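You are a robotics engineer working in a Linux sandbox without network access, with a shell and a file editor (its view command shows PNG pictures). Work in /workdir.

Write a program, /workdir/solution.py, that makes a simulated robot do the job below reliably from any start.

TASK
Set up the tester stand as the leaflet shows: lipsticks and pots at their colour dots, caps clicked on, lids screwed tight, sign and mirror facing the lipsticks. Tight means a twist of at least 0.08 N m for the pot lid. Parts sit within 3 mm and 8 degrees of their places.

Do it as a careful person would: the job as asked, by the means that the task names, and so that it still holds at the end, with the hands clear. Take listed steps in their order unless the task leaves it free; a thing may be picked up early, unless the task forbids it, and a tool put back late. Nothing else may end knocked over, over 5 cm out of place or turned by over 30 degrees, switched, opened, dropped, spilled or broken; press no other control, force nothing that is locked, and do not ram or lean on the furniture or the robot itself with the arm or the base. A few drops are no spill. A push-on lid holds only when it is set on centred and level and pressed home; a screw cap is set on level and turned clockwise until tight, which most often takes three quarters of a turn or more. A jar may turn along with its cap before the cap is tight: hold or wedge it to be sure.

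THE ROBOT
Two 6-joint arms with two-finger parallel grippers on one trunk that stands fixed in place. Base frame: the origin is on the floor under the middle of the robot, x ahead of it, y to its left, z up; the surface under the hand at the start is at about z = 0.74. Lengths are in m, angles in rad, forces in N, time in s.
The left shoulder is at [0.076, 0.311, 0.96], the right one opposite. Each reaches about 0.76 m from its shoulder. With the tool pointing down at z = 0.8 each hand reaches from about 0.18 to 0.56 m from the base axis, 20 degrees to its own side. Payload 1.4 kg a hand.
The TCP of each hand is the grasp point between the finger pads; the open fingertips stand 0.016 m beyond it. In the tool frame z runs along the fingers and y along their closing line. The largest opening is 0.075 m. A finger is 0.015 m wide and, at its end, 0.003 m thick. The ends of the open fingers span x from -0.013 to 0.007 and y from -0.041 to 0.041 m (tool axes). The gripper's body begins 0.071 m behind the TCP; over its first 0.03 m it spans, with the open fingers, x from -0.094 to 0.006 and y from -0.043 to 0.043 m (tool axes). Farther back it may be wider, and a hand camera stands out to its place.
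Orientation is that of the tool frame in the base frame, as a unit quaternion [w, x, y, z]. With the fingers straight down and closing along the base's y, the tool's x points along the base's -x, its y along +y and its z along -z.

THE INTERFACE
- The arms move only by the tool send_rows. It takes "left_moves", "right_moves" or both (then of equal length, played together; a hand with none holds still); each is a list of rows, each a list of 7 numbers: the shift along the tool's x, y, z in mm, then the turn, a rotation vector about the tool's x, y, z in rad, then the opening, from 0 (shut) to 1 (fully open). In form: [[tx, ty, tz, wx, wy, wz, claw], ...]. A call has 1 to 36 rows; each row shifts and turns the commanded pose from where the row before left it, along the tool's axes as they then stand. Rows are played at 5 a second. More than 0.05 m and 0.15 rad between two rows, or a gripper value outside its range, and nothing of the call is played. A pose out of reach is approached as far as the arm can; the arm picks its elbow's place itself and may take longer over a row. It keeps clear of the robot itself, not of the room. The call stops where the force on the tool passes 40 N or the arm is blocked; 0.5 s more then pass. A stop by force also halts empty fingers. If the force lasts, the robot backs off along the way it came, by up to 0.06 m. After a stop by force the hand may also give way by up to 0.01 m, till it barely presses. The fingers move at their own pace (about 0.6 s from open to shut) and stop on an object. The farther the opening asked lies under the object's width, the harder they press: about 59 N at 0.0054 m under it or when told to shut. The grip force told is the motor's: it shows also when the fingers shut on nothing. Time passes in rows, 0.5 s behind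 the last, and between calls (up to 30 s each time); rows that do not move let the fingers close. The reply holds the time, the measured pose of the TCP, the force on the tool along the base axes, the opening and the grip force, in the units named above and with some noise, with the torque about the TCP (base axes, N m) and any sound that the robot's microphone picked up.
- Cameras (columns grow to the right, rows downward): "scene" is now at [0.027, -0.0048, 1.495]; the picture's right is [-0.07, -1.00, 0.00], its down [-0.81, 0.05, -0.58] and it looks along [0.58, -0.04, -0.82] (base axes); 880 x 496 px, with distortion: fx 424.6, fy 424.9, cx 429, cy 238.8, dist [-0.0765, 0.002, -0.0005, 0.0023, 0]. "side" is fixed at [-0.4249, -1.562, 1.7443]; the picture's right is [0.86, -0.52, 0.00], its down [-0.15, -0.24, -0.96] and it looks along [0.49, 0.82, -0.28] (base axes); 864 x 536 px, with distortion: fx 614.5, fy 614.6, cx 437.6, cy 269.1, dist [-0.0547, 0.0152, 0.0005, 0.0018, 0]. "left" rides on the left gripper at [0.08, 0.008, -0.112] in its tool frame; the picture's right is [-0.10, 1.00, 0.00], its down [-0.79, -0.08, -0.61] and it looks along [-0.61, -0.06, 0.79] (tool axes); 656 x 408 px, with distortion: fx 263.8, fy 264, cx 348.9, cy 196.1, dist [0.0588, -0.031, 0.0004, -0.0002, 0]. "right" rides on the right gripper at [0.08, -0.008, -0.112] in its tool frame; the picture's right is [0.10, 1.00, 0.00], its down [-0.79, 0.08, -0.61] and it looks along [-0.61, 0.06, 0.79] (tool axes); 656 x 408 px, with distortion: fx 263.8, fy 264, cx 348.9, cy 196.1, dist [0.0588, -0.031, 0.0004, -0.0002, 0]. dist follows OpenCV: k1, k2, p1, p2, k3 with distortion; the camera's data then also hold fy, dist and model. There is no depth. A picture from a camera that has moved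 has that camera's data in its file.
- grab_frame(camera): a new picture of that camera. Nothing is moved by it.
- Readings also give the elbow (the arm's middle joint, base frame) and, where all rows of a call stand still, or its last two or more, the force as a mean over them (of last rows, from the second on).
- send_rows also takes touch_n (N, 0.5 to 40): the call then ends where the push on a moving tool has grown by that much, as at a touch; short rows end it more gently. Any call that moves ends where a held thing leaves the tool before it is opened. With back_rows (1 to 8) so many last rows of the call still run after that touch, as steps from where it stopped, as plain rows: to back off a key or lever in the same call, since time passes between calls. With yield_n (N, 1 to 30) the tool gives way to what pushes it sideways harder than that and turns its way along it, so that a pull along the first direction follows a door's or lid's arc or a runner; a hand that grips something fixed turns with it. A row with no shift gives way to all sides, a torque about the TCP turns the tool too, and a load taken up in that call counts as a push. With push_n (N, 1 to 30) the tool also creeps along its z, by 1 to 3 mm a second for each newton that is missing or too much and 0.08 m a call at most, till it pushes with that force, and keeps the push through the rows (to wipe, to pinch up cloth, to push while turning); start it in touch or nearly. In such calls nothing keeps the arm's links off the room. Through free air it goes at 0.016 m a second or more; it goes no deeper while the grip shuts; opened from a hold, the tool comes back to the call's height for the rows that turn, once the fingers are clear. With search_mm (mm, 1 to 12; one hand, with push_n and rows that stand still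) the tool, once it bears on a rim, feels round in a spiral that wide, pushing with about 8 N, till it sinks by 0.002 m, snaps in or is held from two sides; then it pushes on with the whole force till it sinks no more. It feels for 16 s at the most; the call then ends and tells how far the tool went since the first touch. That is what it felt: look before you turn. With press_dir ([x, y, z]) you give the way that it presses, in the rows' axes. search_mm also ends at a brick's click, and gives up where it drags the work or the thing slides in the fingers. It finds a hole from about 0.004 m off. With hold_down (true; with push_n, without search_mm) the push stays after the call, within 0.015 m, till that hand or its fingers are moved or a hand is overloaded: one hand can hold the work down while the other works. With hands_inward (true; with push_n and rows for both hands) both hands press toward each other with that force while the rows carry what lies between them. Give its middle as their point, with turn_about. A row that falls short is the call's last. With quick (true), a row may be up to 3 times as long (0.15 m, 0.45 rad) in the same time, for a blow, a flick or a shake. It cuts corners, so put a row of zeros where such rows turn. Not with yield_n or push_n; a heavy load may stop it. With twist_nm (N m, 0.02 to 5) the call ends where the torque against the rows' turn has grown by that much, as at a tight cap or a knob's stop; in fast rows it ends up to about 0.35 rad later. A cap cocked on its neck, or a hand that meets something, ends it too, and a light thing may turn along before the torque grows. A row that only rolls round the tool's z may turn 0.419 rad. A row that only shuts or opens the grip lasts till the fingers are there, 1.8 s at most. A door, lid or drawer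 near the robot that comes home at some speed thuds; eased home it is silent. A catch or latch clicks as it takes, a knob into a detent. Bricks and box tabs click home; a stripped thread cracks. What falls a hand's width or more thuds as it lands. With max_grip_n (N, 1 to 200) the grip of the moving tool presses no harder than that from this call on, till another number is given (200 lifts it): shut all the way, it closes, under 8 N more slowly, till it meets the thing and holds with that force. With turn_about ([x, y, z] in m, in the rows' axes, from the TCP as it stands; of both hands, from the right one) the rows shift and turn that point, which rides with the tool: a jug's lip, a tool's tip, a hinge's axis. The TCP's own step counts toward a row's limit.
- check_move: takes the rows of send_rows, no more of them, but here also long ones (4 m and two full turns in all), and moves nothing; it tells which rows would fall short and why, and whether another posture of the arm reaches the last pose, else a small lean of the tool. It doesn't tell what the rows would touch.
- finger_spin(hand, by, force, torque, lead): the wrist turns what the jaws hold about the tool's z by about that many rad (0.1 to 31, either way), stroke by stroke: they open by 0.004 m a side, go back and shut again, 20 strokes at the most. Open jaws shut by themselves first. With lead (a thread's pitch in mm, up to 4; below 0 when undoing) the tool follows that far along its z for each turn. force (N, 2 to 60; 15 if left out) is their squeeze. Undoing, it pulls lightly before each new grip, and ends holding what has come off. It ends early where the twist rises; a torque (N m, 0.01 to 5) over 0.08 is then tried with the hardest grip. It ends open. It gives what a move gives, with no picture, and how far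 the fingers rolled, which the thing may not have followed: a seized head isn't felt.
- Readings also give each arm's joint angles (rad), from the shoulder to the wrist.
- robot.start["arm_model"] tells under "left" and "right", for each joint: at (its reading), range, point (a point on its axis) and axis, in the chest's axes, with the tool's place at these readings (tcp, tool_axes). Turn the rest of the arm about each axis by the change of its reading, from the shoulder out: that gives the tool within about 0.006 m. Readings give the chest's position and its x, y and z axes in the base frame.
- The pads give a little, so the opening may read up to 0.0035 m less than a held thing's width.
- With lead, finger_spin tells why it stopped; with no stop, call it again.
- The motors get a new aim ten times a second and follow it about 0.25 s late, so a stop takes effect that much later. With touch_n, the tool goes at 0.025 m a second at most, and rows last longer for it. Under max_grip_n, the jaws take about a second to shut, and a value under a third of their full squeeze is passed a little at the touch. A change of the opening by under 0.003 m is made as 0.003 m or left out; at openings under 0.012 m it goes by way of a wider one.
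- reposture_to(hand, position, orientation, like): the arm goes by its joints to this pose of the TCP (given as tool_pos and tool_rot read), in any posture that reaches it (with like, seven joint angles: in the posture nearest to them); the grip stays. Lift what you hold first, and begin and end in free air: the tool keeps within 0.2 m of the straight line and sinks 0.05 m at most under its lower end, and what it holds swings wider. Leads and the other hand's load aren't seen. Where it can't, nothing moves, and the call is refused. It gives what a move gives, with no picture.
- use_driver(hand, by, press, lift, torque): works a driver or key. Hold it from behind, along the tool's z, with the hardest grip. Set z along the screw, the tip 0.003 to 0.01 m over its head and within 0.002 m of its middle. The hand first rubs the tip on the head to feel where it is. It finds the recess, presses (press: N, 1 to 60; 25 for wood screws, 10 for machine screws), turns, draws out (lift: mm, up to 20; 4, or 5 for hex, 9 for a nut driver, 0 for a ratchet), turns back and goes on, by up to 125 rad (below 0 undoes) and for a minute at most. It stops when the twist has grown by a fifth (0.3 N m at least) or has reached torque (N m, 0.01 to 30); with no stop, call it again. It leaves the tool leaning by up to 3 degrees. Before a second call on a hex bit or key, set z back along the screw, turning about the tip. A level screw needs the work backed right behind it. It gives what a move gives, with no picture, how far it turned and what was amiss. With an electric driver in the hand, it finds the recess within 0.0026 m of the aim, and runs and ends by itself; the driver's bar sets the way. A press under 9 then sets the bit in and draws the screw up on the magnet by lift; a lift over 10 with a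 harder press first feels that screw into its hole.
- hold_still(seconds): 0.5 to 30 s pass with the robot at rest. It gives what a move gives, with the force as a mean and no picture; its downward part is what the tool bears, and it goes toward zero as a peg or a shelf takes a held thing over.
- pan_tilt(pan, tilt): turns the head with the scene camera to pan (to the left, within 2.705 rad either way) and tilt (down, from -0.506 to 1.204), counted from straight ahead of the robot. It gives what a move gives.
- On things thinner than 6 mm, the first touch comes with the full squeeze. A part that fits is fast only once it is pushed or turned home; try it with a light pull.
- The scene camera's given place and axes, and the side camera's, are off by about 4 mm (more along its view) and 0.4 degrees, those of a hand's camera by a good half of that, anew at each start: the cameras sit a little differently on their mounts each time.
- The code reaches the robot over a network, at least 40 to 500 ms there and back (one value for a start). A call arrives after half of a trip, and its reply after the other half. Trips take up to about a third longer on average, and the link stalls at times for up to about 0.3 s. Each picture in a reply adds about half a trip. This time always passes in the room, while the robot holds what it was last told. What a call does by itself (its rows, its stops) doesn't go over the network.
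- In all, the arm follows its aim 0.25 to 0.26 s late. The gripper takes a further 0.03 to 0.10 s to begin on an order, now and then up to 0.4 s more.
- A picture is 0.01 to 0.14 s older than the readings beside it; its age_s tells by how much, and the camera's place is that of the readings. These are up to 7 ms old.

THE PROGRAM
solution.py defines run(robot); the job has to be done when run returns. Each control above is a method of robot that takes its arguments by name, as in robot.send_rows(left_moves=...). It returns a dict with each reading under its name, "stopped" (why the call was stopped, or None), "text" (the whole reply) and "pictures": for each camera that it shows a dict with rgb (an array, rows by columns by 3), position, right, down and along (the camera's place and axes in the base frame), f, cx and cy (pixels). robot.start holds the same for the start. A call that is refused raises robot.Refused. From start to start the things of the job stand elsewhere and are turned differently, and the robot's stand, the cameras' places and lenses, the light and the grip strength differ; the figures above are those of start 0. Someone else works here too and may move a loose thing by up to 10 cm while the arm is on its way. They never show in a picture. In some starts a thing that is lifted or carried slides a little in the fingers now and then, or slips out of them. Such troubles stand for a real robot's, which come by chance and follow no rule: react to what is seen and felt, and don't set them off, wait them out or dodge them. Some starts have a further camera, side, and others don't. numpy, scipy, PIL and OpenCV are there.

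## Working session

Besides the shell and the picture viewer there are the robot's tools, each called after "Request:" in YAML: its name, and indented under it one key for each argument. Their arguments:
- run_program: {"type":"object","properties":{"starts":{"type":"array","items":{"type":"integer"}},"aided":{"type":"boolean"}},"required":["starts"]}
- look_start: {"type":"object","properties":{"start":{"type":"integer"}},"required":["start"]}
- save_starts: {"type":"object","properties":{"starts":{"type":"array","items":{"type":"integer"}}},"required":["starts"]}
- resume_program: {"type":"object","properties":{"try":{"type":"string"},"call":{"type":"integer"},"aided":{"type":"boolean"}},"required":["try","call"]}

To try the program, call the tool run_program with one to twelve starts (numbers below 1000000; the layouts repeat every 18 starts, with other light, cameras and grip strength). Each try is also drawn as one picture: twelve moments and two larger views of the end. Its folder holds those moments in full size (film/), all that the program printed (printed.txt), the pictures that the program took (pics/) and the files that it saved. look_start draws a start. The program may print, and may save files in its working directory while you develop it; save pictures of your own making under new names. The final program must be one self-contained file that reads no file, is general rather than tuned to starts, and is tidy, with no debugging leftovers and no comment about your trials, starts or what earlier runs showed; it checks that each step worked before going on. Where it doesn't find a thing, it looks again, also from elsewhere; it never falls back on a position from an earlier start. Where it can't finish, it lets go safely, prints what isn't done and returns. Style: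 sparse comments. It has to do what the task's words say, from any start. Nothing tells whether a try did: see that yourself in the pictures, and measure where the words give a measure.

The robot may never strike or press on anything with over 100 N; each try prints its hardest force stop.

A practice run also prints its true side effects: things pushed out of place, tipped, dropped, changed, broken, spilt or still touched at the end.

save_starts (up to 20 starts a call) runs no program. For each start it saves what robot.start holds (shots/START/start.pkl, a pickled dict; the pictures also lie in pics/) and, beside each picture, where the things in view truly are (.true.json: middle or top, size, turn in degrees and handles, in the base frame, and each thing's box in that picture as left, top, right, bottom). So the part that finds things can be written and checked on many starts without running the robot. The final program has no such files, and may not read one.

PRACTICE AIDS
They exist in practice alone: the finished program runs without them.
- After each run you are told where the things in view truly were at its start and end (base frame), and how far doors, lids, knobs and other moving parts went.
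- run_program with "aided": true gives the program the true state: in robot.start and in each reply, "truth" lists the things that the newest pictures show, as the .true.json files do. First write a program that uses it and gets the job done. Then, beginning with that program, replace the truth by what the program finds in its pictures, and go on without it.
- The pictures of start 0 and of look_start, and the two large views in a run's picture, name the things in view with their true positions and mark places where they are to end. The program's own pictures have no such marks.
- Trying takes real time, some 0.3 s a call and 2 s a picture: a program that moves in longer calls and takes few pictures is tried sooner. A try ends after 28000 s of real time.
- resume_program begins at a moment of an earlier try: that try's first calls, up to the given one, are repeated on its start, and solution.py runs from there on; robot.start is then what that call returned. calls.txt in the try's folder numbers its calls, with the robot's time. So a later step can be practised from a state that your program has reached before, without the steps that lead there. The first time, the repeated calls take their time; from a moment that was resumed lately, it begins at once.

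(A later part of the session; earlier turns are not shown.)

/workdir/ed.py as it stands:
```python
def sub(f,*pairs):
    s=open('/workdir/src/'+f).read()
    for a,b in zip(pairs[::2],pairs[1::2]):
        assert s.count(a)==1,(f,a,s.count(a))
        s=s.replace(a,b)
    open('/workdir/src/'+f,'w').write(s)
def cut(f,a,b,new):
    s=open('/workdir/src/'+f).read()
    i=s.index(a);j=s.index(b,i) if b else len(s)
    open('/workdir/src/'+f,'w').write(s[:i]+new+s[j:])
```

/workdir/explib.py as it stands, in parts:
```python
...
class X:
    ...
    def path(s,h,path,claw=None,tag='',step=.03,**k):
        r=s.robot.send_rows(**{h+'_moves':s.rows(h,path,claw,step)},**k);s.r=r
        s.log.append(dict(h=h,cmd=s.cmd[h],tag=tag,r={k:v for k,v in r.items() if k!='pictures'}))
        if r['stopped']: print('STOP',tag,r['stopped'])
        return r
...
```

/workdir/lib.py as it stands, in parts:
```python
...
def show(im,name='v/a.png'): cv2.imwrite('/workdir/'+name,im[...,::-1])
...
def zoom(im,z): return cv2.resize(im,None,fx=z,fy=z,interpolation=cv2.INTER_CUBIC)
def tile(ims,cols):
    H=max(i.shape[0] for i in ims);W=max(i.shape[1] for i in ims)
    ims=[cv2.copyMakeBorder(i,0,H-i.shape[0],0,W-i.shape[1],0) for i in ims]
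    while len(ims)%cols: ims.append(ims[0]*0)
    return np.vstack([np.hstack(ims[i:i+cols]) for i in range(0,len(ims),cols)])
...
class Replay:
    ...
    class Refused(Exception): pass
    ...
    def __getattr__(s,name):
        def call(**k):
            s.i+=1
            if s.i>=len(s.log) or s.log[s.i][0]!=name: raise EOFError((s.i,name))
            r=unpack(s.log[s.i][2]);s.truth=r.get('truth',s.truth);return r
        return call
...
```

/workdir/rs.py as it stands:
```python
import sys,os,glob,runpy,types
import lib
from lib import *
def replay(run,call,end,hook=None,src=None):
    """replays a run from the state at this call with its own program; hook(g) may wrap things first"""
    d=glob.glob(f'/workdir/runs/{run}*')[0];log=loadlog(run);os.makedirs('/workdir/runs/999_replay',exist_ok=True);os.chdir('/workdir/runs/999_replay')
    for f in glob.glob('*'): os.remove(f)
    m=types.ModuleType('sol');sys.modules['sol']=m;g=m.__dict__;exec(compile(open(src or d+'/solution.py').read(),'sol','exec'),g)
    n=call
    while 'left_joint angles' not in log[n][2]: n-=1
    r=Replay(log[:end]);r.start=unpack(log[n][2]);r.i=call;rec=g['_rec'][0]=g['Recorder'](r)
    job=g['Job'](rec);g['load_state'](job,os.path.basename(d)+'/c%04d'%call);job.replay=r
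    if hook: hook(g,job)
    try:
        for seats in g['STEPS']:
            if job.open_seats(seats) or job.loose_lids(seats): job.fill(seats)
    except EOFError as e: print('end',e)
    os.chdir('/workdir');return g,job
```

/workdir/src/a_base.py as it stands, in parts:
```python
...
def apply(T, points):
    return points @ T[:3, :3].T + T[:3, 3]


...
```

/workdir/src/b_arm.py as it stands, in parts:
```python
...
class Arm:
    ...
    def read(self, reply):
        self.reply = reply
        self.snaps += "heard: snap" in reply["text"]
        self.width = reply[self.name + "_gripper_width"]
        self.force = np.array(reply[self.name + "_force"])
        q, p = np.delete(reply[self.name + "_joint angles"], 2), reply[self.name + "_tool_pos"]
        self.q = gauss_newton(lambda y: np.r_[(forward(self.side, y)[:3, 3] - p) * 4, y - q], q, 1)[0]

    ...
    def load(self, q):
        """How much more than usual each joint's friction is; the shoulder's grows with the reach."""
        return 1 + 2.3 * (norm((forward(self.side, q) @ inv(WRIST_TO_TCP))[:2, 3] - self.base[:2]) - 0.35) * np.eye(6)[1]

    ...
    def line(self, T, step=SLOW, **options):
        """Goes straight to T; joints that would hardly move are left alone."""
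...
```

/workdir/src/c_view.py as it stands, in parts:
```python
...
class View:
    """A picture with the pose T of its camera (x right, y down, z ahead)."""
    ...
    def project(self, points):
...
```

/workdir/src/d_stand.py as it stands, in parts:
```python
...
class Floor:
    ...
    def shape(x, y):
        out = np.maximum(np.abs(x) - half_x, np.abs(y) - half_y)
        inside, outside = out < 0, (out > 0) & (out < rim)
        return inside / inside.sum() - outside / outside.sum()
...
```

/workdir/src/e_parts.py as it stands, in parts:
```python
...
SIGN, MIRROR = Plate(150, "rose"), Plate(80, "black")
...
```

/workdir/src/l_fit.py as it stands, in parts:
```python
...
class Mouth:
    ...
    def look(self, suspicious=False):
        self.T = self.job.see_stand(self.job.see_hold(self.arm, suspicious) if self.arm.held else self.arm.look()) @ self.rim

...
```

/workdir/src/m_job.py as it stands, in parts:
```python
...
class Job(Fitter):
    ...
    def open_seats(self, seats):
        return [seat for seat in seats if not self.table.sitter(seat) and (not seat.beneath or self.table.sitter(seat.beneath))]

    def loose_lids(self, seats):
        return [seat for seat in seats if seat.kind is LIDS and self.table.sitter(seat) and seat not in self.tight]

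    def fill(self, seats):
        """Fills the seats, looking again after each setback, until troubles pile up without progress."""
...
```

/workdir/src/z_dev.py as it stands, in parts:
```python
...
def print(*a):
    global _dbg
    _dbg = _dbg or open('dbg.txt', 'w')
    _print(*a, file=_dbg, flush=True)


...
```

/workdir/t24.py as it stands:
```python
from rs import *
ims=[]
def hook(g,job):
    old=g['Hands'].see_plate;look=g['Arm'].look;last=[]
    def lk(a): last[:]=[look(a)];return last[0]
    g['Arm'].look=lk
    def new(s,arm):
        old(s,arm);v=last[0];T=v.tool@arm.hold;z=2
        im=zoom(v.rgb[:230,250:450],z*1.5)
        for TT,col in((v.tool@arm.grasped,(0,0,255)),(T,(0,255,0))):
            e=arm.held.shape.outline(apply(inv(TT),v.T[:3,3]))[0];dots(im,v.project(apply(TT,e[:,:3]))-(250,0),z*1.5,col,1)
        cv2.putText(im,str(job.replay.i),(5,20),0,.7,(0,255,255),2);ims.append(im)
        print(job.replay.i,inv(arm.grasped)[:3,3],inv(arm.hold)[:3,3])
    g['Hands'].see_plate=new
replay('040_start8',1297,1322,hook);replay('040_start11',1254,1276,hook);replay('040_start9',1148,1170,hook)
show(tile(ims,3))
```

View /workdir/v/a.png

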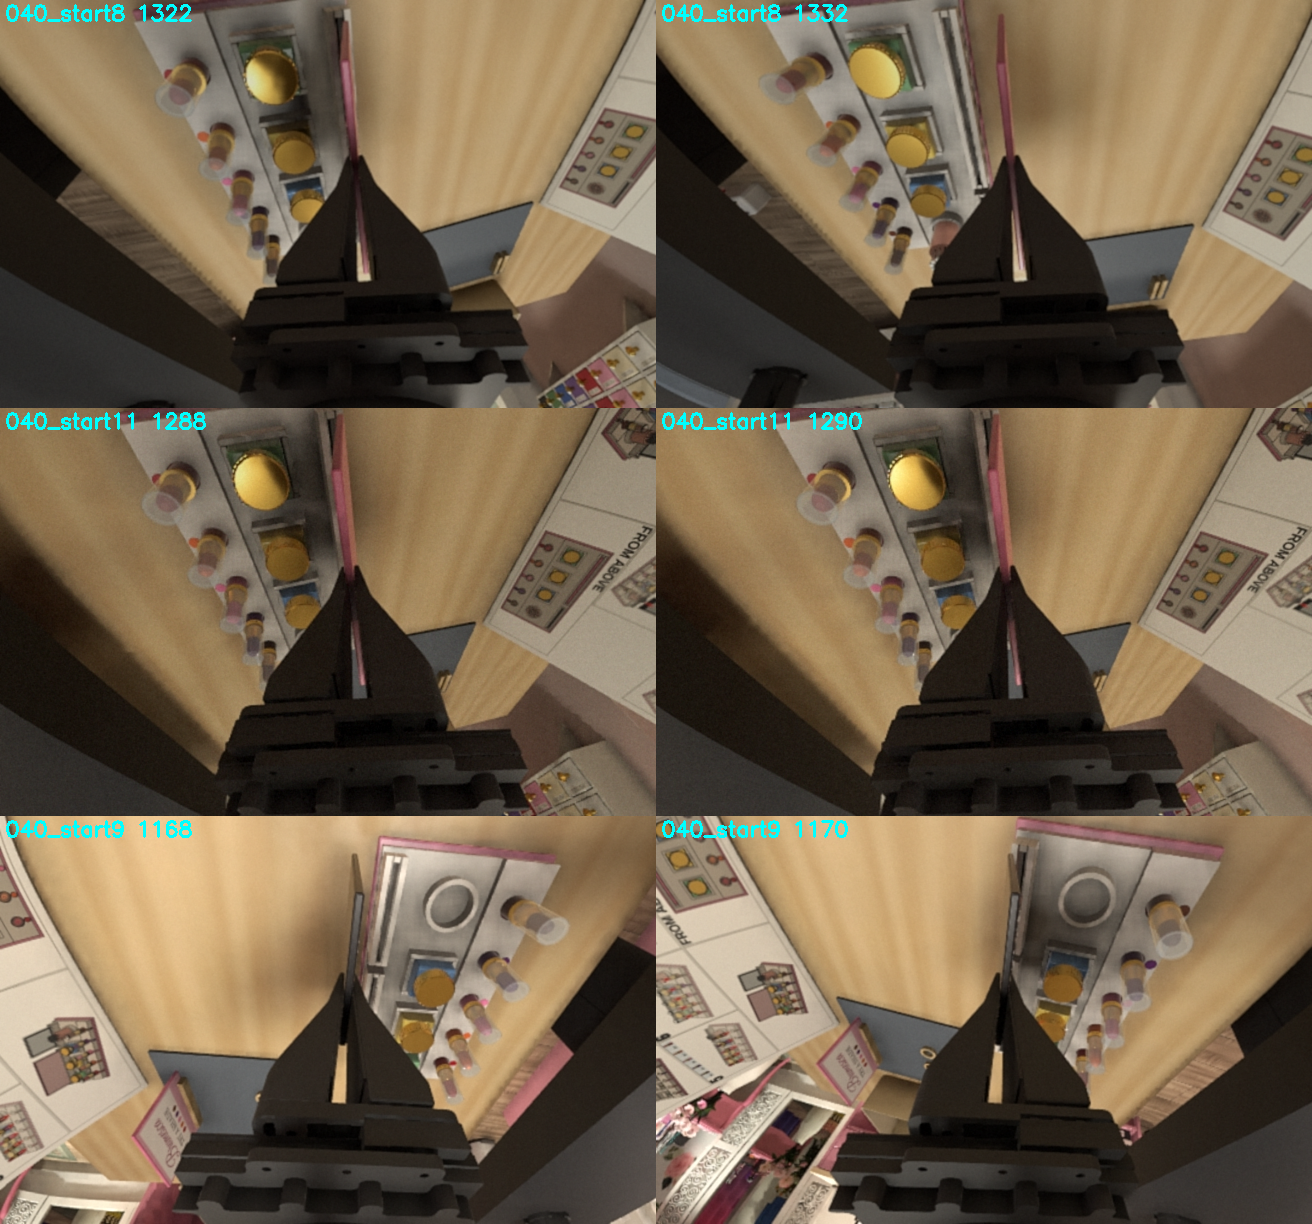

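```bash
cd /workdir; python - <<'E'
from ed import *
s=open('lib.py').read()
s=s.replace("""            s.i+=1
            if s.i>=len(s.log) or""","""            if name=='reposture_to' and s.log[min(s.i+1,len(s.log)-1)][0]!=name: raise s.Refused('not in the log')
            s.i+=1
            while s.i<len(s.log) and s.log[s.i][0]=='reposture_to'!=name: s.i+=1
            if s.i>=len(s.log) or""")
open('lib.py','w').write(s)
s=open('rs.py').read()
s=s.replace("def replay(run,call,end,hook=None,src=None):","def replay(run,call,end,hook=None,step=0,src=None):").replace("in g['STEPS']:","in g['STEPS'][step:]:")
open('rs.py','w').write(s)
E
sed -i "s/1170,hook)/1170,hook,5)/" t24.py; python t24.py; tail -5 runs/999_replay/dbg.txt
```

```text
1320 [-0.0207  0.      0.0971] [-0.0207 -0.0001  0.0972]
end (1322, 'grab_frame')
1273 [-0.0186  0.      0.0972] [-0.0186  0.0001  0.0971]
end (1276, 'send_rows')
1168 [-0.0018  0.      0.0953] [-0.002   0.0002  0.0953]
end (1170, 'grab_frame')
pinch 0.0038 [ 0.0009  0.0019 -0.0023] [-0.9 -1.1  3. ]
drawn [-0.0012 -0.0005  0.029 ] 0.0038 [-0.1  0.7 -3.4]
width 0.0031 55.4
stand 0.85 [ 0.7  2.8 -0.2  1.4 -0.4  2.1]
plate 0.3 [  0.2  -0.2  -0.  -12.1 -18.9  -8. ]
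```

View /workdir/v/a.png

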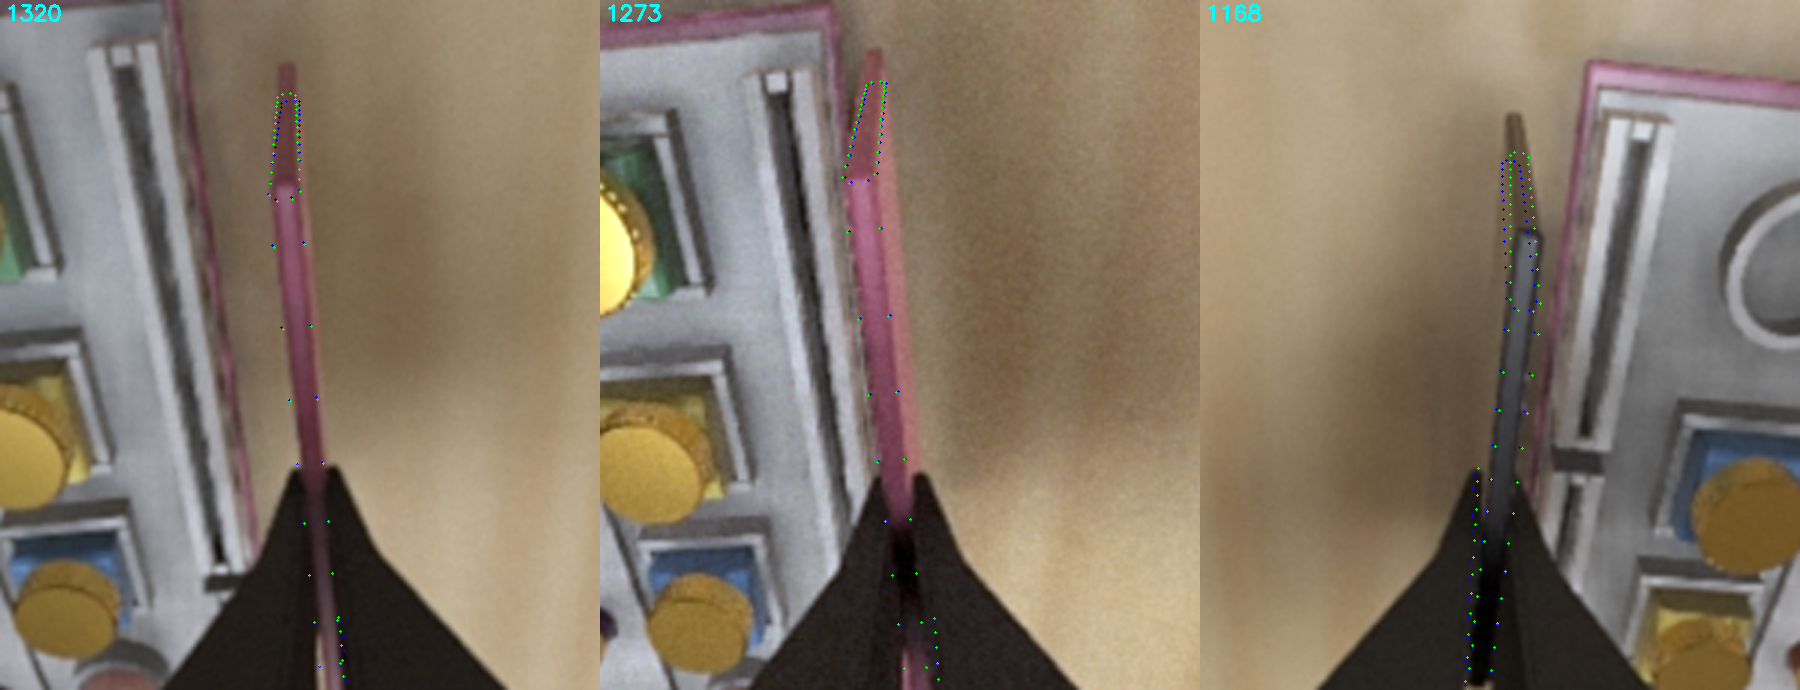

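```bash
cd /workdir; cat > t25.py <<'E'
from rs import *
import re
out=[]
def hook(g,job):
    old=g['Hands'].see_plate;look=g['Arm'].look;last=[]
    def lk(a): last[:]=[look(a)];return last[0]
    g['Arm'].look=lk
    def new(s,arm):
        old(s,arm);v=last[0]
        out.append(dict(run=run,call=job.replay.i,view=dict(v.__dict__),grasped=arm.grasped,hold=arm.hold,name=arm.held.kind.name,stand=s.table.stand))
    g['Hands'].see_plate=new
for d in sorted(glob.glob('runs/038*')+glob.glob('runs/040*')):
    run=os.path.basename(d)
    for m in re.finditer(r'===== (sign|mirror) \w+ call (\d+)',open(d+'/dbg.txt').read()):
        c=int(m[2])
        if not os.path.exists(d+'/c%04d.state'%c) or run=='040_start3': continue
        n=len(out)
        try: replay(run,c,c+40,hook,5 if m[1]=='mirror' else 6)
        except Exception as e: print(run,c,repr(e));os.chdir('/workdir')
        print(run,m[1],c,len(out)-n)
pickle.dump(out,open('plates.pkl','wb'))
E
python t25.py 2>&1 | grep -v '^end'
```

```text
038_start0 1010 AttributeError("'Job' object has no attribute 'open_seats'")
038_start0 mirror 1010 0
038_start0 1043 AttributeError("'Job' object has no attribute 'open_seats'")
038_start0 sign 1043 0
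038_start1 875 AttributeError("'Job' object has no attribute 'open_seats'")
038_start1 mirror 875 0
038_start1 925 AttributeError("'Job' object has no attribute 'open_seats'")
038_start1 sign 925 0
038_start2 1190 AttributeError("'Job' object has no attribute 'open_seats'")
038_start2 mirror 1190 0
038_start2 1227 AttributeError("'Job' object has no attribute 'open_seats'")
038_start2 sign 1227 0
038_start4 828 AttributeError("'Job' object has no attribute 'open_seats'")
038_start4 mirror 828 0
038_start4 865 AttributeError("'Job' object has no attribute 'open_seats'")
038_start4 sign 865 0
038_start6 810 AttributeError("'Job' object has no attribute 'open_seats'")
038_start6 mirror 810 0
038_start6 848 AttributeError("'Job' object has no attribute 'open_seats'")
038_start6 sign 848 0
038_start7 1229 AttributeError("'Job' object has no attribute 'open_seats'")
038_start7 mirror 1229 0
038_start7 1266 AttributeError("'Job' object has no attribute 'open_seats'")
038_start7 sign 1266 0
040_start10 mirror 1155 1
040_start10 sign 1190 1
040_start11 mirror 1213 1
040_start11 sign 1254 2
040_start5 mirror 1080 1
040_start5 sign 1121 1
040_start8 mirror 596 1
040_start8 mirror 1262 1
040_start8 sign 1297 2
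040_start9 mirror 420 1
040_start9 mirror 1148 2
040_start9 mirror 1351 0
040_start9 sign 1387 1
```

```bash
cd /workdir; python - <<'E'
s=open('rs.py').read()
s=s.replace("if job.open_seats(seats) or job.loose_lids(seats): job.fill(seats)","if not all(map(job.table.sitter,seats)): job.fill(seats)")
open('rs.py','w').write(s)
E
python t25.py 2>&1 | grep -v '^end' | tr '\n' ';'; cat > t26.py <<'E'
from lib import *
D=pickle.load(open('plates.pkl','rb'));ims=[];seen=set()
for d in D:
    v=View.__new__(View);v.__dict__.update(d['view']);shape=SIGN if d['name']=='sign' else MIRROR
    x0=int(v.project(v.tool[:3,3])[0])-30
    im=zoom(v.rgb[:170,x0:x0+60],2.5);T=v.tool@d['hold']
    end=np.sign(d['hold'][0,0]);h=shape.size[0]/2
    for p in ((end*h,0,0),(end*h,0,.1)):
        u=v.project(apply(T,np.array(p)))-(x0,0);cv2.line(im,(int(u[0]*2.5)+16,int(u[1]*2.5+1)),(int(u[0]*2.5)+40,int(u[1]*2.5+1)),(0,255,0),1)
    cv2.putText(im,d['run'].replace('start','')+' '+str(d['call']),(2,415),0,.55,(0,255,255),2);ims.append(im)
show(tile(ims,10))
E
python t26.py
```

```text
038_start0 mirror 1010 1;038_start0 sign 1043 1;038_start1 mirror 875 2;038_start1 sign 925 1;038_start2 mirror 1190 1;038_start2 sign 1227 1;038_start4 mirror 828 1;038_start4 sign 865 1;038_start6 mirror 810 1;038_start6 sign 848 1;038_start7 mirror 1229 1;038_start7 sign 1266 1;040_start10 mirror 1155 1;040_start10 sign 1190 1;040_start11 mirror 1213 1;040_start11 sign 1254 2;040_start5 mirror 1080 1;040_start5 sign 1121 1;040_start8 mirror 596 1;040_start8 mirror 1262 1;040_start8 sign 1297 2;040_start9 mirror 420 1;040_start9 mirror 1148 2;040_start9 mirror 1351 0;040_start9 sign 1387 1;
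```

View /workdir/v/a.png

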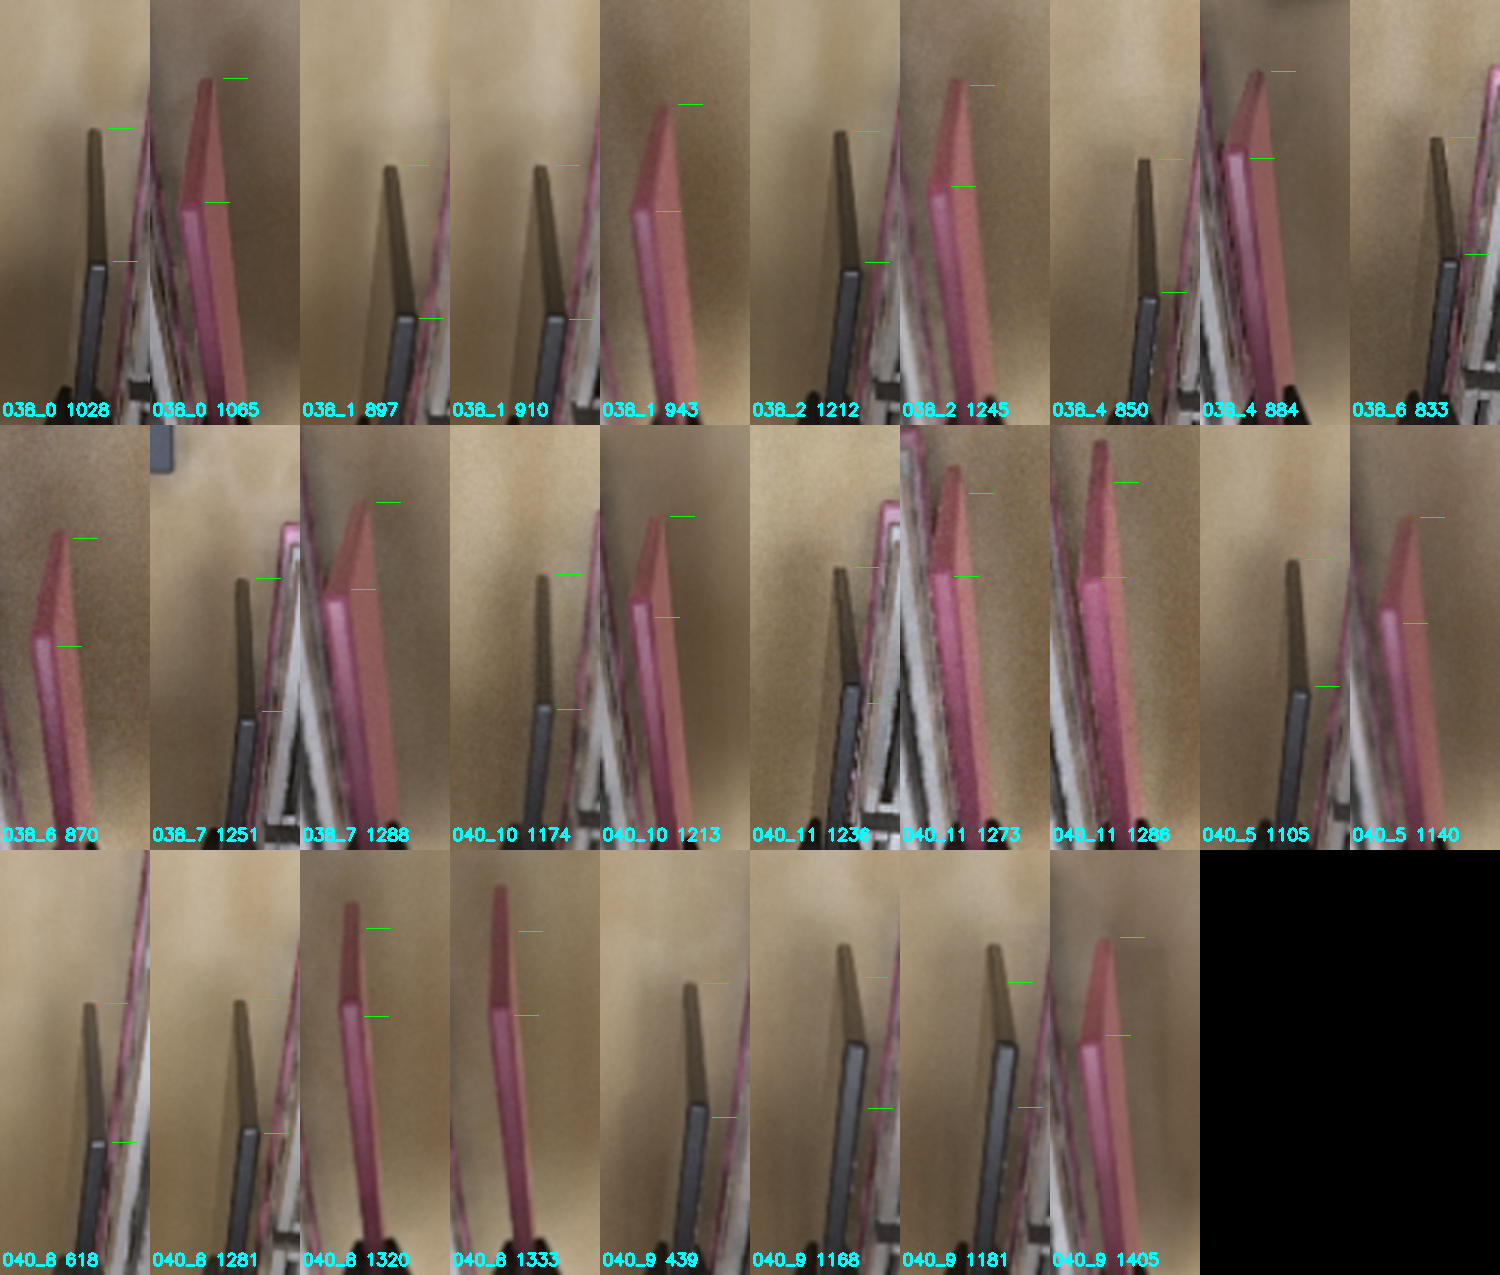

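```bash
cd /workdir; for r in runs/040*; do echo -n "${r: -7}: "; grep ^seated $r/dbg.txt | awk '{n=($3 ~ /^[0-9-]/)?$3:$4; printf "%s %s, ", substr($2,1,3), n}'; echo; done; sed -n 1,178p src/e_parts.py
```

```text
start10: blu 0.4, yel 0.34, gre 0.55, swa 0.25, pur 0.53, pin 0.52, ora 0.45, red 0.64, bro 0.57, mir 0.4, sig 0.54, 
start11: blu 0.57, yel 0.49, gre 0.55, swa 0.25, pur 0.55, pin 0.4, ora 0.45, bro 0.53, red 0.62, mir 0.46, sig 0.15, sig 0.07, sig 0.09, sig 0.0, sig 0.07, sig 0.15, sig 0.1, sig 0.08, sig 0.13, sig 0.0, sig 0.08, sig 0.14, sig 0.0, sig 0.08, sig 0.13, sig 0.1, sig 0.08, sig 0.15, sig 0.0, sig 0.08, sig 0.15, sig 0.0, sig 0.08, sig 0.14, sig 0.1, sig 0.09, sig 0.14, sig 0.0, sig 0.08, sig 0.16, 
_start3: blu 0.52, yel 0.48, gre 0.51, swa 0.38, pur 0.54, ora 0.46, red 0.37, pin 0.45, bro 0.51, 
_start5: blu 0.49, yel 0.51, gre 0.63, swa 0.28, pur 0.45, pin 0.34, ora 0.4, red 0.37, bro 0.47, mir 0.19, sig 0.58, 
_start8: blu 0.63, yel 0.59, gre 0.63, mir 0.3, swa 0.29, pur 0.39, ora 0.47, red 0.53, bro 0.52, pin 0.44, mir 0.5, sig 0.13, sig 0.05, sig 0.08, sig 0.0, sig 0.11, sig 0.09, sig 0.19, 
_start9: blu 0.43, yel 0.38, gre 0.61, mir 0.1, mir 0.29, pur 0.51, ora 0.51, red 0.41, pin 0.47, bro 0.53, mir 0.0, mir 0.05, mir 0.23, sig 0.41, 
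# ---------------------------------------------------------------- colours and shapes

PAINTS = {
    "red": [(150, 25, 35), (85, 24, 22)], "orange": [(200, 102, 45), (145, 75, 38)],
    "pink": [(195, 110, 150), (130, 68, 80)], "purple": [(82, 36, 98), (46, 24, 46)],
    "brown": [(100, 54, 34), (66, 42, 30)], "green": [(85, 122, 88)], "yellow": [(165, 145, 68)],
    "blue": [(75, 108, 148)], "gold": [(130, 90, 30), (75, 58, 25)],
    "copper": [(112, 70, 58), (70, 48, 46), (175, 125, 115), (42, 28, 26), (88, 54, 31)],
    "swab": [(125, 120, 115), (200, 198, 195), (80, 75, 68)],
    "white": [(215, 218, 220)], "mat": [(80, 87, 94)], "wood": [(175, 155, 124)], "card": [(112, 98, 72)],
    "black": [(22, 22, 22), (44, 40, 35)], "rose": [(135, 95, 110)], "clear": [], "frost": [], "open": []}
PAINT = {name: i for i, name in enumerate(PAINTS)}


def paint_table():
    """For each paint and each colour of 32 x 32 x 32, how likely the colour shows that paint."""
    def features(rgb):
        r, g, b = np.log(np.asarray(rgb) + 12.0)
        return (r - b) / 2 ** 0.5 + 1j * (r + b - 2 * g) / 6 ** 0.5, (r + g + b) / 3

    chroma, light = features(np.indices((32, 32, 32)).reshape(3, -1) * 8 + 3.5)
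    table = np.zeros((len(PAINTS), len(light)), np.float32)
    for row, tones in zip(table, PAINTS.values()):
        for tone, level in map(features, tones):
            off = (chroma - tone) * np.exp(-1j * np.angle(tone))
            along, across = 0.05 + 0.2 * abs(tone), 0.035 + 0.07 * abs(tone)
            far = (off.real / along) ** 2 + (off.imag / across) ** 2 + ((light - level) / 0.4) ** 2
            row += np.exp(-far / 2) / (along * across) ** 0.5
    weight = np.where(np.arange(len(table)) < PAINT["white"], 0.2, 1)[:, None]
    weight[PAINT["swab"]] = 0.01
    return np.float32(table / (table * (1 - weight) + (table * weight).sum(0) + 0.3))


PAINT_TABLE = paint_table()


def likeness(paint, rgb):
    coarse = (rgb >> 3).astype(np.int32)
    return PAINT_TABLE[paint, coarse[..., 0] << 10 | coarse[..., 1] << 5 | coarse[..., 2]]


def tone(rgb):
    """Lightness and warmth of colours."""
    red, green, blue = np.moveaxis(rgb + np.float32(5), -1, 0)
    return np.log(green), (red - blue) / (red + blue)


def sheen(inside, outside):
    """How much one tone looks like the other seen through clear plastic: greyer on wood, lighter elsewhere."""
    (light, warm), (light_out, warm_out) = inside, outside
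    greyer = np.clip((warm_out - warm) / 0.06, -1, 1) * (light > light_out - 0.3)
    lighter = np.clip((light - light_out) / 0.14, -1, 1) * (warm < np.maximum(warm_out, 0) + 0.03)
    return np.where(warm_out > 0.1, greyer, lighter)


def seen_mean(values, free):
    return (values * free).sum(1) / (free.sum(1) + 2)


CIRCLE = np.array([(np.cos(a), np.sin(a)) for a in np.arange(48) * np.pi / 24])


def oblong(x, y):
    return np.array([(x, y), (-x, y), (-x, -y), (x, -y)], float)


class Shape:
    """Bodies that are each an outline swept along a profile of (scale, z in mm, paint from there on)."""

    def __init__(self, *bodies):
        self.bodies, seams, spots = [], [], []
        for outline, profile in bodies:
            scale, z = np.array([row[:2] for row in profile], float).T
            paints = [PAINT[row[2]] for row in profile[:-1]]
            self.bodies.append((outline, scale * MM, z * MM + np.arange(len(z)) * 1e-9))
            corner = np.dstack([outline * scale[:, None, None], np.tile(z[:, None], len(outline))]) * MM
            onward = np.roll(corner, -1, 1)
            middle = (corner[1:] + corner[:-1] + onward[1:] + onward[:-1]) / 4
            normal = unit(np.cross(onward[1:] - corner[:-1], corner[1:] - onward[:-1]))
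            flat = len(outline) == 4
            for i, j in np.ndindex(middle.shape[:2]):
                lines = [(corner[i, j], corner[i + 1, j], (i, j - 1))]
                if i and (flat or j % 3 == 0):
                    lines.append((corner[i, j], onward[i, j], (i - 1, j)))
                for a, b, other in lines:
                    sharp = normal[i, j] @ normal[other] < 0.8 or paints[i] != paints[other[0]]
                    faces = [np.r_[unit(middle[f] - (a + b) / 2), normal[f], paints[f[0]]] for f in ((i, j), other)]
                    count = int(min(norm(b - a) / (3.5 * MM) + 1, 14))
                    seams += [np.r_[a + (b - a) * (k + 0.5) / count, unit(b - a), sharp, *faces] for k in range(count)]
                if norm(corner[i + 1, j] - corner[i, j]) > 2.5 * MM and (flat or j % 4 == 0):
                    for s, t in itertools.product((0.2, 0.5, 0.8) if flat else (0.5,), (0.3, 0.7)):
                        low, high = corner[i:i + 2, j] * (1 - s) + onward[i:i + 2, j] * s
                        spots.append(np.r_[low + (high - low) * t, normal[i, j], paints[i]])
        self.seams, self.spots = np.array(seams), np.array(spots)
        self.size = np.abs(self.seams[:, :3]).max(0) * (2, 2, 1)
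        self.middle = self.size * EZ / 2
        self.round = all(len(outline) > 4 for outline, _ in bodies)
        self.hull = self.seams[ConvexHull(self.seams[:, :3]).vertices, :3]

    @functools.cache
    def sunk(self, depth):
        """The shape as it shows with its foot hidden this deep."""
        shape = copy.copy(self)
        shape.seams, shape.spots = self.seams[self.seams[:, 2] > depth], self.spots[self.spots[:, 2] > depth]
        return shape

    def shaded(self, points, eye):
        """Whether the shape itself lies between the points and the eye."""
        path = points[:, None] + unit(eye - points)[:, None] * (1.6 ** np.arange(9) * MM)[:, None]
        inside = False
        for outline, scale, z in self.bodies:
            out = norm(path[..., :2]) if len(outline) > 4 else (np.abs(path[..., :2]) / outline[0]).max(-1)
            inside |= (out < 0.97 * np.interp(path[..., 2], z, scale, 0, 0)).any(1)
        return inside

    def outline(self, eye):
        """The edges that show from the eye, and the paint inside each (-1 for a mere crease)."""
        s = self.seams
        first, second = (np.einsum("ij,ij->i", eye - s[:, :3], s[:, k:k + 3]) > 0 for k in (10, 17))
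        keep = (first ^ second) | (first & second & (s[:, 6] > 0))
        s, first, second = s[keep], first[keep], second[keep]
        inside = np.where(first[:, None], s[:, 7:14], s[:, 14:21])
        paint = np.where(first & second & (s[:, 13] == s[:, 20]), -1, inside[:, 6])
        keep = ~self.shaded(s[:, :3], eye)
        return np.c_[s[:, :6], inside[:, :3]][keep], paint[keep].astype(int)

    @functools.cache
    def template(self, direction, distance):
        eye = self.middle + unit(np.array(direction, float)) * 1.3 ** distance
        edges, inner = self.outline(eye)
        painted = (inner >= 0) & (inner != PAINT["open"])
        edges, inner = edges[painted], inner[painted]
        spots = self.spots[(unit(eye - self.spots[:, :3]) * self.spots[:, 3:6]).sum(1) > 0.4]
        spots = spots[~self.shaded(spots[:, :3], eye) & (spots[:, 6] < PAINT["clear"])]
        spots, few = spots[::len(spots) // 24 + 1], slice(None, None, len(edges) // 56 + 1)
        return edges[few], inner[few], spots[:, :3], spots[:, 6].astype(int)

    def match(self, view, R, centres, blur):
        """For the shape's middle at each of the centres: how well the view agrees, and the share of it in sight."""
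        eye = (view.T[:3, 3] - centres.mean(0)) @ R
        if self.round:
            R, eye = R @ rot(heading(eye) * EZ), np.array([np.hypot(eye[0], eye[1]), 0, eye[2]])
        edges, inner, spots, paints = self.template(tuple(np.round(unit(eye) * 16)), round(np.log(norm(eye)) / 0.262))
        feet = centres - R @ self.middle
        gap = image_edges(view, edges, frame(feet.mean(0), R))[1] * (1.1 + blur * view.f[0] / norm(eye))
        uv = view.project(np.vstack([edges[:, :3], spots]) @ R.T + feet[:, None])
        uv, on = uv[:, :len(edges)], uv[:, len(edges):]
        free = sample(view.free, uv)
        score = seen_mean(self.rim(view, inner, uv, gap), free)
        if len(spots):
            score = 0.6 * score + 0.4 * seen_mean(likeness(paints, sample(view.rgb, on)), sample(view.free, on))
        return score, free.mean(1)

    def rim(self, view, paints, uv, gap):
        inside, outside = sample(view.rgb, uv + gap), sample(view.rgb, uv - gap)
        contrast = np.minimum(norm(inside - np.float32(outside)) / 140, 0.35)
        return 0.65 * (likeness(paints, inside) - likeness(paints, outside)) + contrast

    def score(self, views, R, centres, blur=0.0):
        scores, shares = np.array([self.match(view, R, centres, blur) for view in views]).transpose(1, 0, 2)
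        return (scores * shares).sum(0) / (shares.sum(0) + 0.1)

    def height(self, R):
        """How high the middle is when the shape rests on a level surface."""
        return ((self.middle - self.hull) @ R[2]).max()


class Clear(Shape):
    """A clear tube with a frosted top and a gold ring that shows through it."""

    def outline(self, eye):
        edges, paints = super().outline(eye)
        ring = round_edge((0, 0, 1.2), 9.3, 1, 16)
        keep = (paints != PAINT["open"]) | (edges[:, 2] < 1 * MM)
        return np.vstack([edges[keep], ring]), np.r_[paints[keep], [PAINT["gold"]] * len(ring)]

    def rim(self, view, paints, uv, gap):
        tones = [tone(sample(view.rgb, uv + k * gap)) for k in (-2, -0.7, 0, 0.7, 2)]
```

```bash
cd /workdir; cat src/e_search.py
```

```text
# ---------------------------------------------------------------- finding things

def lattice(reach, step, dimensions=2):
    line = np.arange(-round(reach / step), round(reach / step) + 1) * step
    return np.array([p + (0,) * (3 - dimensions) for p in itertools.product(line, repeat=dimensions)])


def posed(shape, centre, R):
    return frame(centre - R @ shape.middle, R)


def find_fixture(view, shape, around, reach, lean=0.0, turns=(0,)):
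    """Pose of a large thing that stands on the table, about square to the robot."""
    centre, yaw = np.r_[around[:2], 0], -np.pi / 2
    for step, turns in ((0.008, turns), (0.004, (-0.02, 0, 0.02)), (0.002, (-0.01, 0, 0.01)), (0.001, (0,))):
        options = []
        for turn in turns:
            R = rot((yaw + turn) * EZ) @ rot(-lean * EX)
            centres = lattice(reach, step) + (*centre[:2], TABLE + shape.height(R))
            scores = shape.score([view], R, centres, step / 2)
            options.append((scores.max(), centres[scores.argmax()], yaw + turn, R))
        score, centre, yaw, R = max(options, key=lambda option: option[0])
        reach = 2 * step
    return posed(shape, centre, R), score


def find_mats(view):
    floor = Floor(6 * MM)
    image = likeness(PAINT["mat"], sample(view.rgb, floor.pixels(view, TABLE)))
    guesses = [next(floor.best(image, framed(0.125, 0.11, 0.02), 0.15, [0], floor.xy[..., 1] * side < -0.08))
               for side in (-1, 1)]
    return [find_fixture(view, MAT, guess[1:3], 0.016, turns=(-0.08, -0.04, 0, 0.04, 0.08))[0] for guess in guesses]


def level(mats, points):
    """Height of the table or the mat under the points."""
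    on = [(np.abs(apply(inv(mat), points)[..., :2]) < MAT.size[:2] / 2 + 2 * MM).all(-1) for mat in mats]
    return TABLE + MAT.size[2] * np.any(on, 0)


def clue_map(views, floor, paint, height):
    """Where, at this height over the table, the views agree on the paint."""
    total, count = 0.3 * np.log(0.08), 0.3
    for view in views:
        uv = floor.pixels(view, TABLE + height)
        rgb, free = sample(view.rgb, uv), np.float32(sample(view.free, uv))
        image = likeness(PAINT[paint], rgb)
        if paint == "clear":
            share = cv2.GaussianBlur(free, (0, 0), 4) + 0.001
            around = [cv2.GaussianBlur(channel * free, (0, 0), 4) / share for channel in tone(rgb)]
            image = np.maximum(sheen(tone(rgb), around), 0)
        weight = cv2.GaussianBlur(free, (0, 0), 1.3) / (1 + (norm(floor.xy - view.T[:2, 3]) / (view.T[2, 3] - TABLE)) ** 4)
        total, count = total + weight * np.log(cv2.GaussianBlur(image * free, (0, 0), 1.3) + 0.08), count + weight
    return np.exp(total / count) - 0.08


def likely_spots(views, clue, obstacles, count):
    """The likeliest places of a thing of one paint, at one of some heights, with a second paint close by."""
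    (paint, heights, partner), floor = clue, Floor(4 * MM, x=(0.2, 0.8))
    score = np.max([clue_map(views, floor, paint, height) for height in heights], 0)
    if partner:
        score *= cv2.dilate(clue_map(views, floor, partner, 0.02), np.ones((11, 11))) + 0.02
    points = np.dstack([floor.xy, np.full(score.shape, TABLE + 0.018)])
    for obstacle in obstacles:
        score *= distances(points, obstacle) > 0.003
    for _ in range(count):
        xy = floor.xy[np.unravel_index(score.argmax(), score.shape)]
        yield xy
        score[norm(floor.xy - xy) < 0.022] = 0


def best_views(views, point, count):
    around = point + lattice(0.02, 0.02)
    merit = [view.sees(around).mean() ** 2 * view.f[0] / (norm(point - view.T[:3, 3]) + 0.15)
             * ((point - view.T[:3, 3]) @ view.T[:3, 2] > 0.05) for view in views]
    return [views[i] for i in np.argsort(merit)[::-1][:count] if merit[i] > 0]


def attitude(bearing, tilt):
    return rot(bearing * EZ) @ rot(tilt * EY)


def climb(shape, views, mats, centre, angles, step, leaning):
    """Improves the place of a resting thing and each of its angles."""
    def best(angles, reach):
        R, centres = attitude(*angles), centre + lattice(reach, step)
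        centres[:, 2] = level(mats, centre) + shape.height(R)
        scores = shape.score(views, R, centres, step / 2)
        return scores.max(), centres[scores.argmax()], angles

    score, centre, angles = best(angles, 2 * step)
    for k in [0] * bool(not shape.round or abs(np.sin(angles[1])) > 0.01) + [1] * leaning:
        for sign in (-1, 1):
            for _ in range(4):
                option = best(angles + sign * np.eye(2)[k] * step * 50, step)
                if option[0] < score + 0.002:
                    break
                score, centre, angles = option
    return score - 0.04 * leaning, centre, angles, leaning


def search(shape, views, mats, xy, tilts, reach=0.02):
    """The score and the pose of the shape, resting in its best way near xy."""
    centre = np.r_[xy, TABLE + 0.02]
    views, options = best_views(views, centre, 5), []
    if not views:
        return 0.0, None
    for tilt in tilts:
        bearings = np.arange(0, 360, 30) if tilt % 180 else [0] if shape.round else np.arange(0, 90, 15)
        for bearing in bearings:
            R = attitude(*np.radians((bearing, tilt)))
            centres = lattice(reach, 0.004 if tilt % 180 else 0.003) + centre
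            centres[:, 2] = level(mats, centres) + shape.height(R)
            scores = shape.score(views[:3], R, centres, 0.002)
            options.append((scores.max(), centres[scores.argmax()], np.radians((bearing, tilt)), tilt % 90 > 0))
    ranked = sorted(options[1:], key=lambda option: -option[0])
    options = [climb(shape, views, mats, centre, angles, 0.002, leaning)
               for _, centre, angles, leaning in options[:1] + ranked[:3]]
    _, centre, angles, leaning = max(options, key=lambda option: option[0])
    score, centre, angles, _ = climb(shape, views, mats, centre, angles, 0.001, leaning)
    if isinstance(shape, Clear):
        score *= min(max(view.f[0] / norm(centre - view.T[:3, 3]) for view in views) / 850, 1)
    return score, posed(shape, centre, attitude(*angles))


def find_plate(shape, views, around, reach):
    centre, yaw = apply(around, shape.middle), heading(around[:3, 0])
    views = best_views(views, centre, 4)
    for step, turn in ((0.003, 0.06), (0.001, 0.02)):
        centres = centre + lattice(reach, step)
        scores = np.array([shape.score(views, rot((yaw + k * turn) * EZ), centres, step / 3) for k in (-1, 0, 1)])
        k, i = np.unravel_index(scores.argmax(), scores.shape)
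        centre, yaw, reach = centres[i], yaw + (k - 1) * turn, step
    return scores.max(), posed(shape, centre, rot(yaw * EZ))


def fit_shape(shape, view, prior, axes, shift, turn, slope=(0, 0)):
    """The pose near the prior that the view shows, and its score. Shift and turn tell how freely the shape may
    move along and about the axes; as it moves, it rises by the slope."""
    shifts = np.array(list(itertools.product(*(np.arange(-8, 8.1) * MM if s > 0.0015 else [0] for s in shift)))) @ axes.T
    shifts[:, 2] += shifts[:, :2] @ slope
    freest, centre, options = np.argmax(turn), apply(prior, shape.middle), []
    for angle in np.arange(-3, 4) * 0.05 if turn[freest] > 0.02 else [0]:
        R = rot(axes[:, freest] * angle) @ prior[:3, :3]
        scores = shape.score([view], R, centre + shifts) - 5 * norm(shifts) - 0.3 * abs(angle)
        options.append((scores.max(), posed(shape, centre + shifts[scores.argmax()], R)))
    T = max(options, key=lambda option: option[0])[1]
    if isinstance(shape, Clear):
        return T, shape.score([view], T[:3, :3], apply(T, shape.middle[None]))[0]
    edges, paints = shape.outline(apply(inv(T), view.T[:3, 3]))
    edges = np.c_[edges, paints][view.sees(apply(T, edges[:, :3])) & (paints >= 0)]
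    if len(edges) < 10:
        return prior, 0.0
    edges[:, :3] -= shape.middle
    ways = np.kron(np.eye(2), prior[:3, :3].T @ axes)
    stiffness = ways @ firmness(np.r_[shift, turn]) @ ways.T + np.diag([0] * 5 + [1e8 * shape.round])
    middle = frame(shape.middle)
    T = fit_edges([(view, edges)], T @ middle, prior @ middle, stiffness, (2.5, 2, 1.5, 1.5))[0] @ inv(middle)
    return T, shape.score([view], T[:3, :3], apply(T, shape.middle[None]), 0.0005)[0]
```

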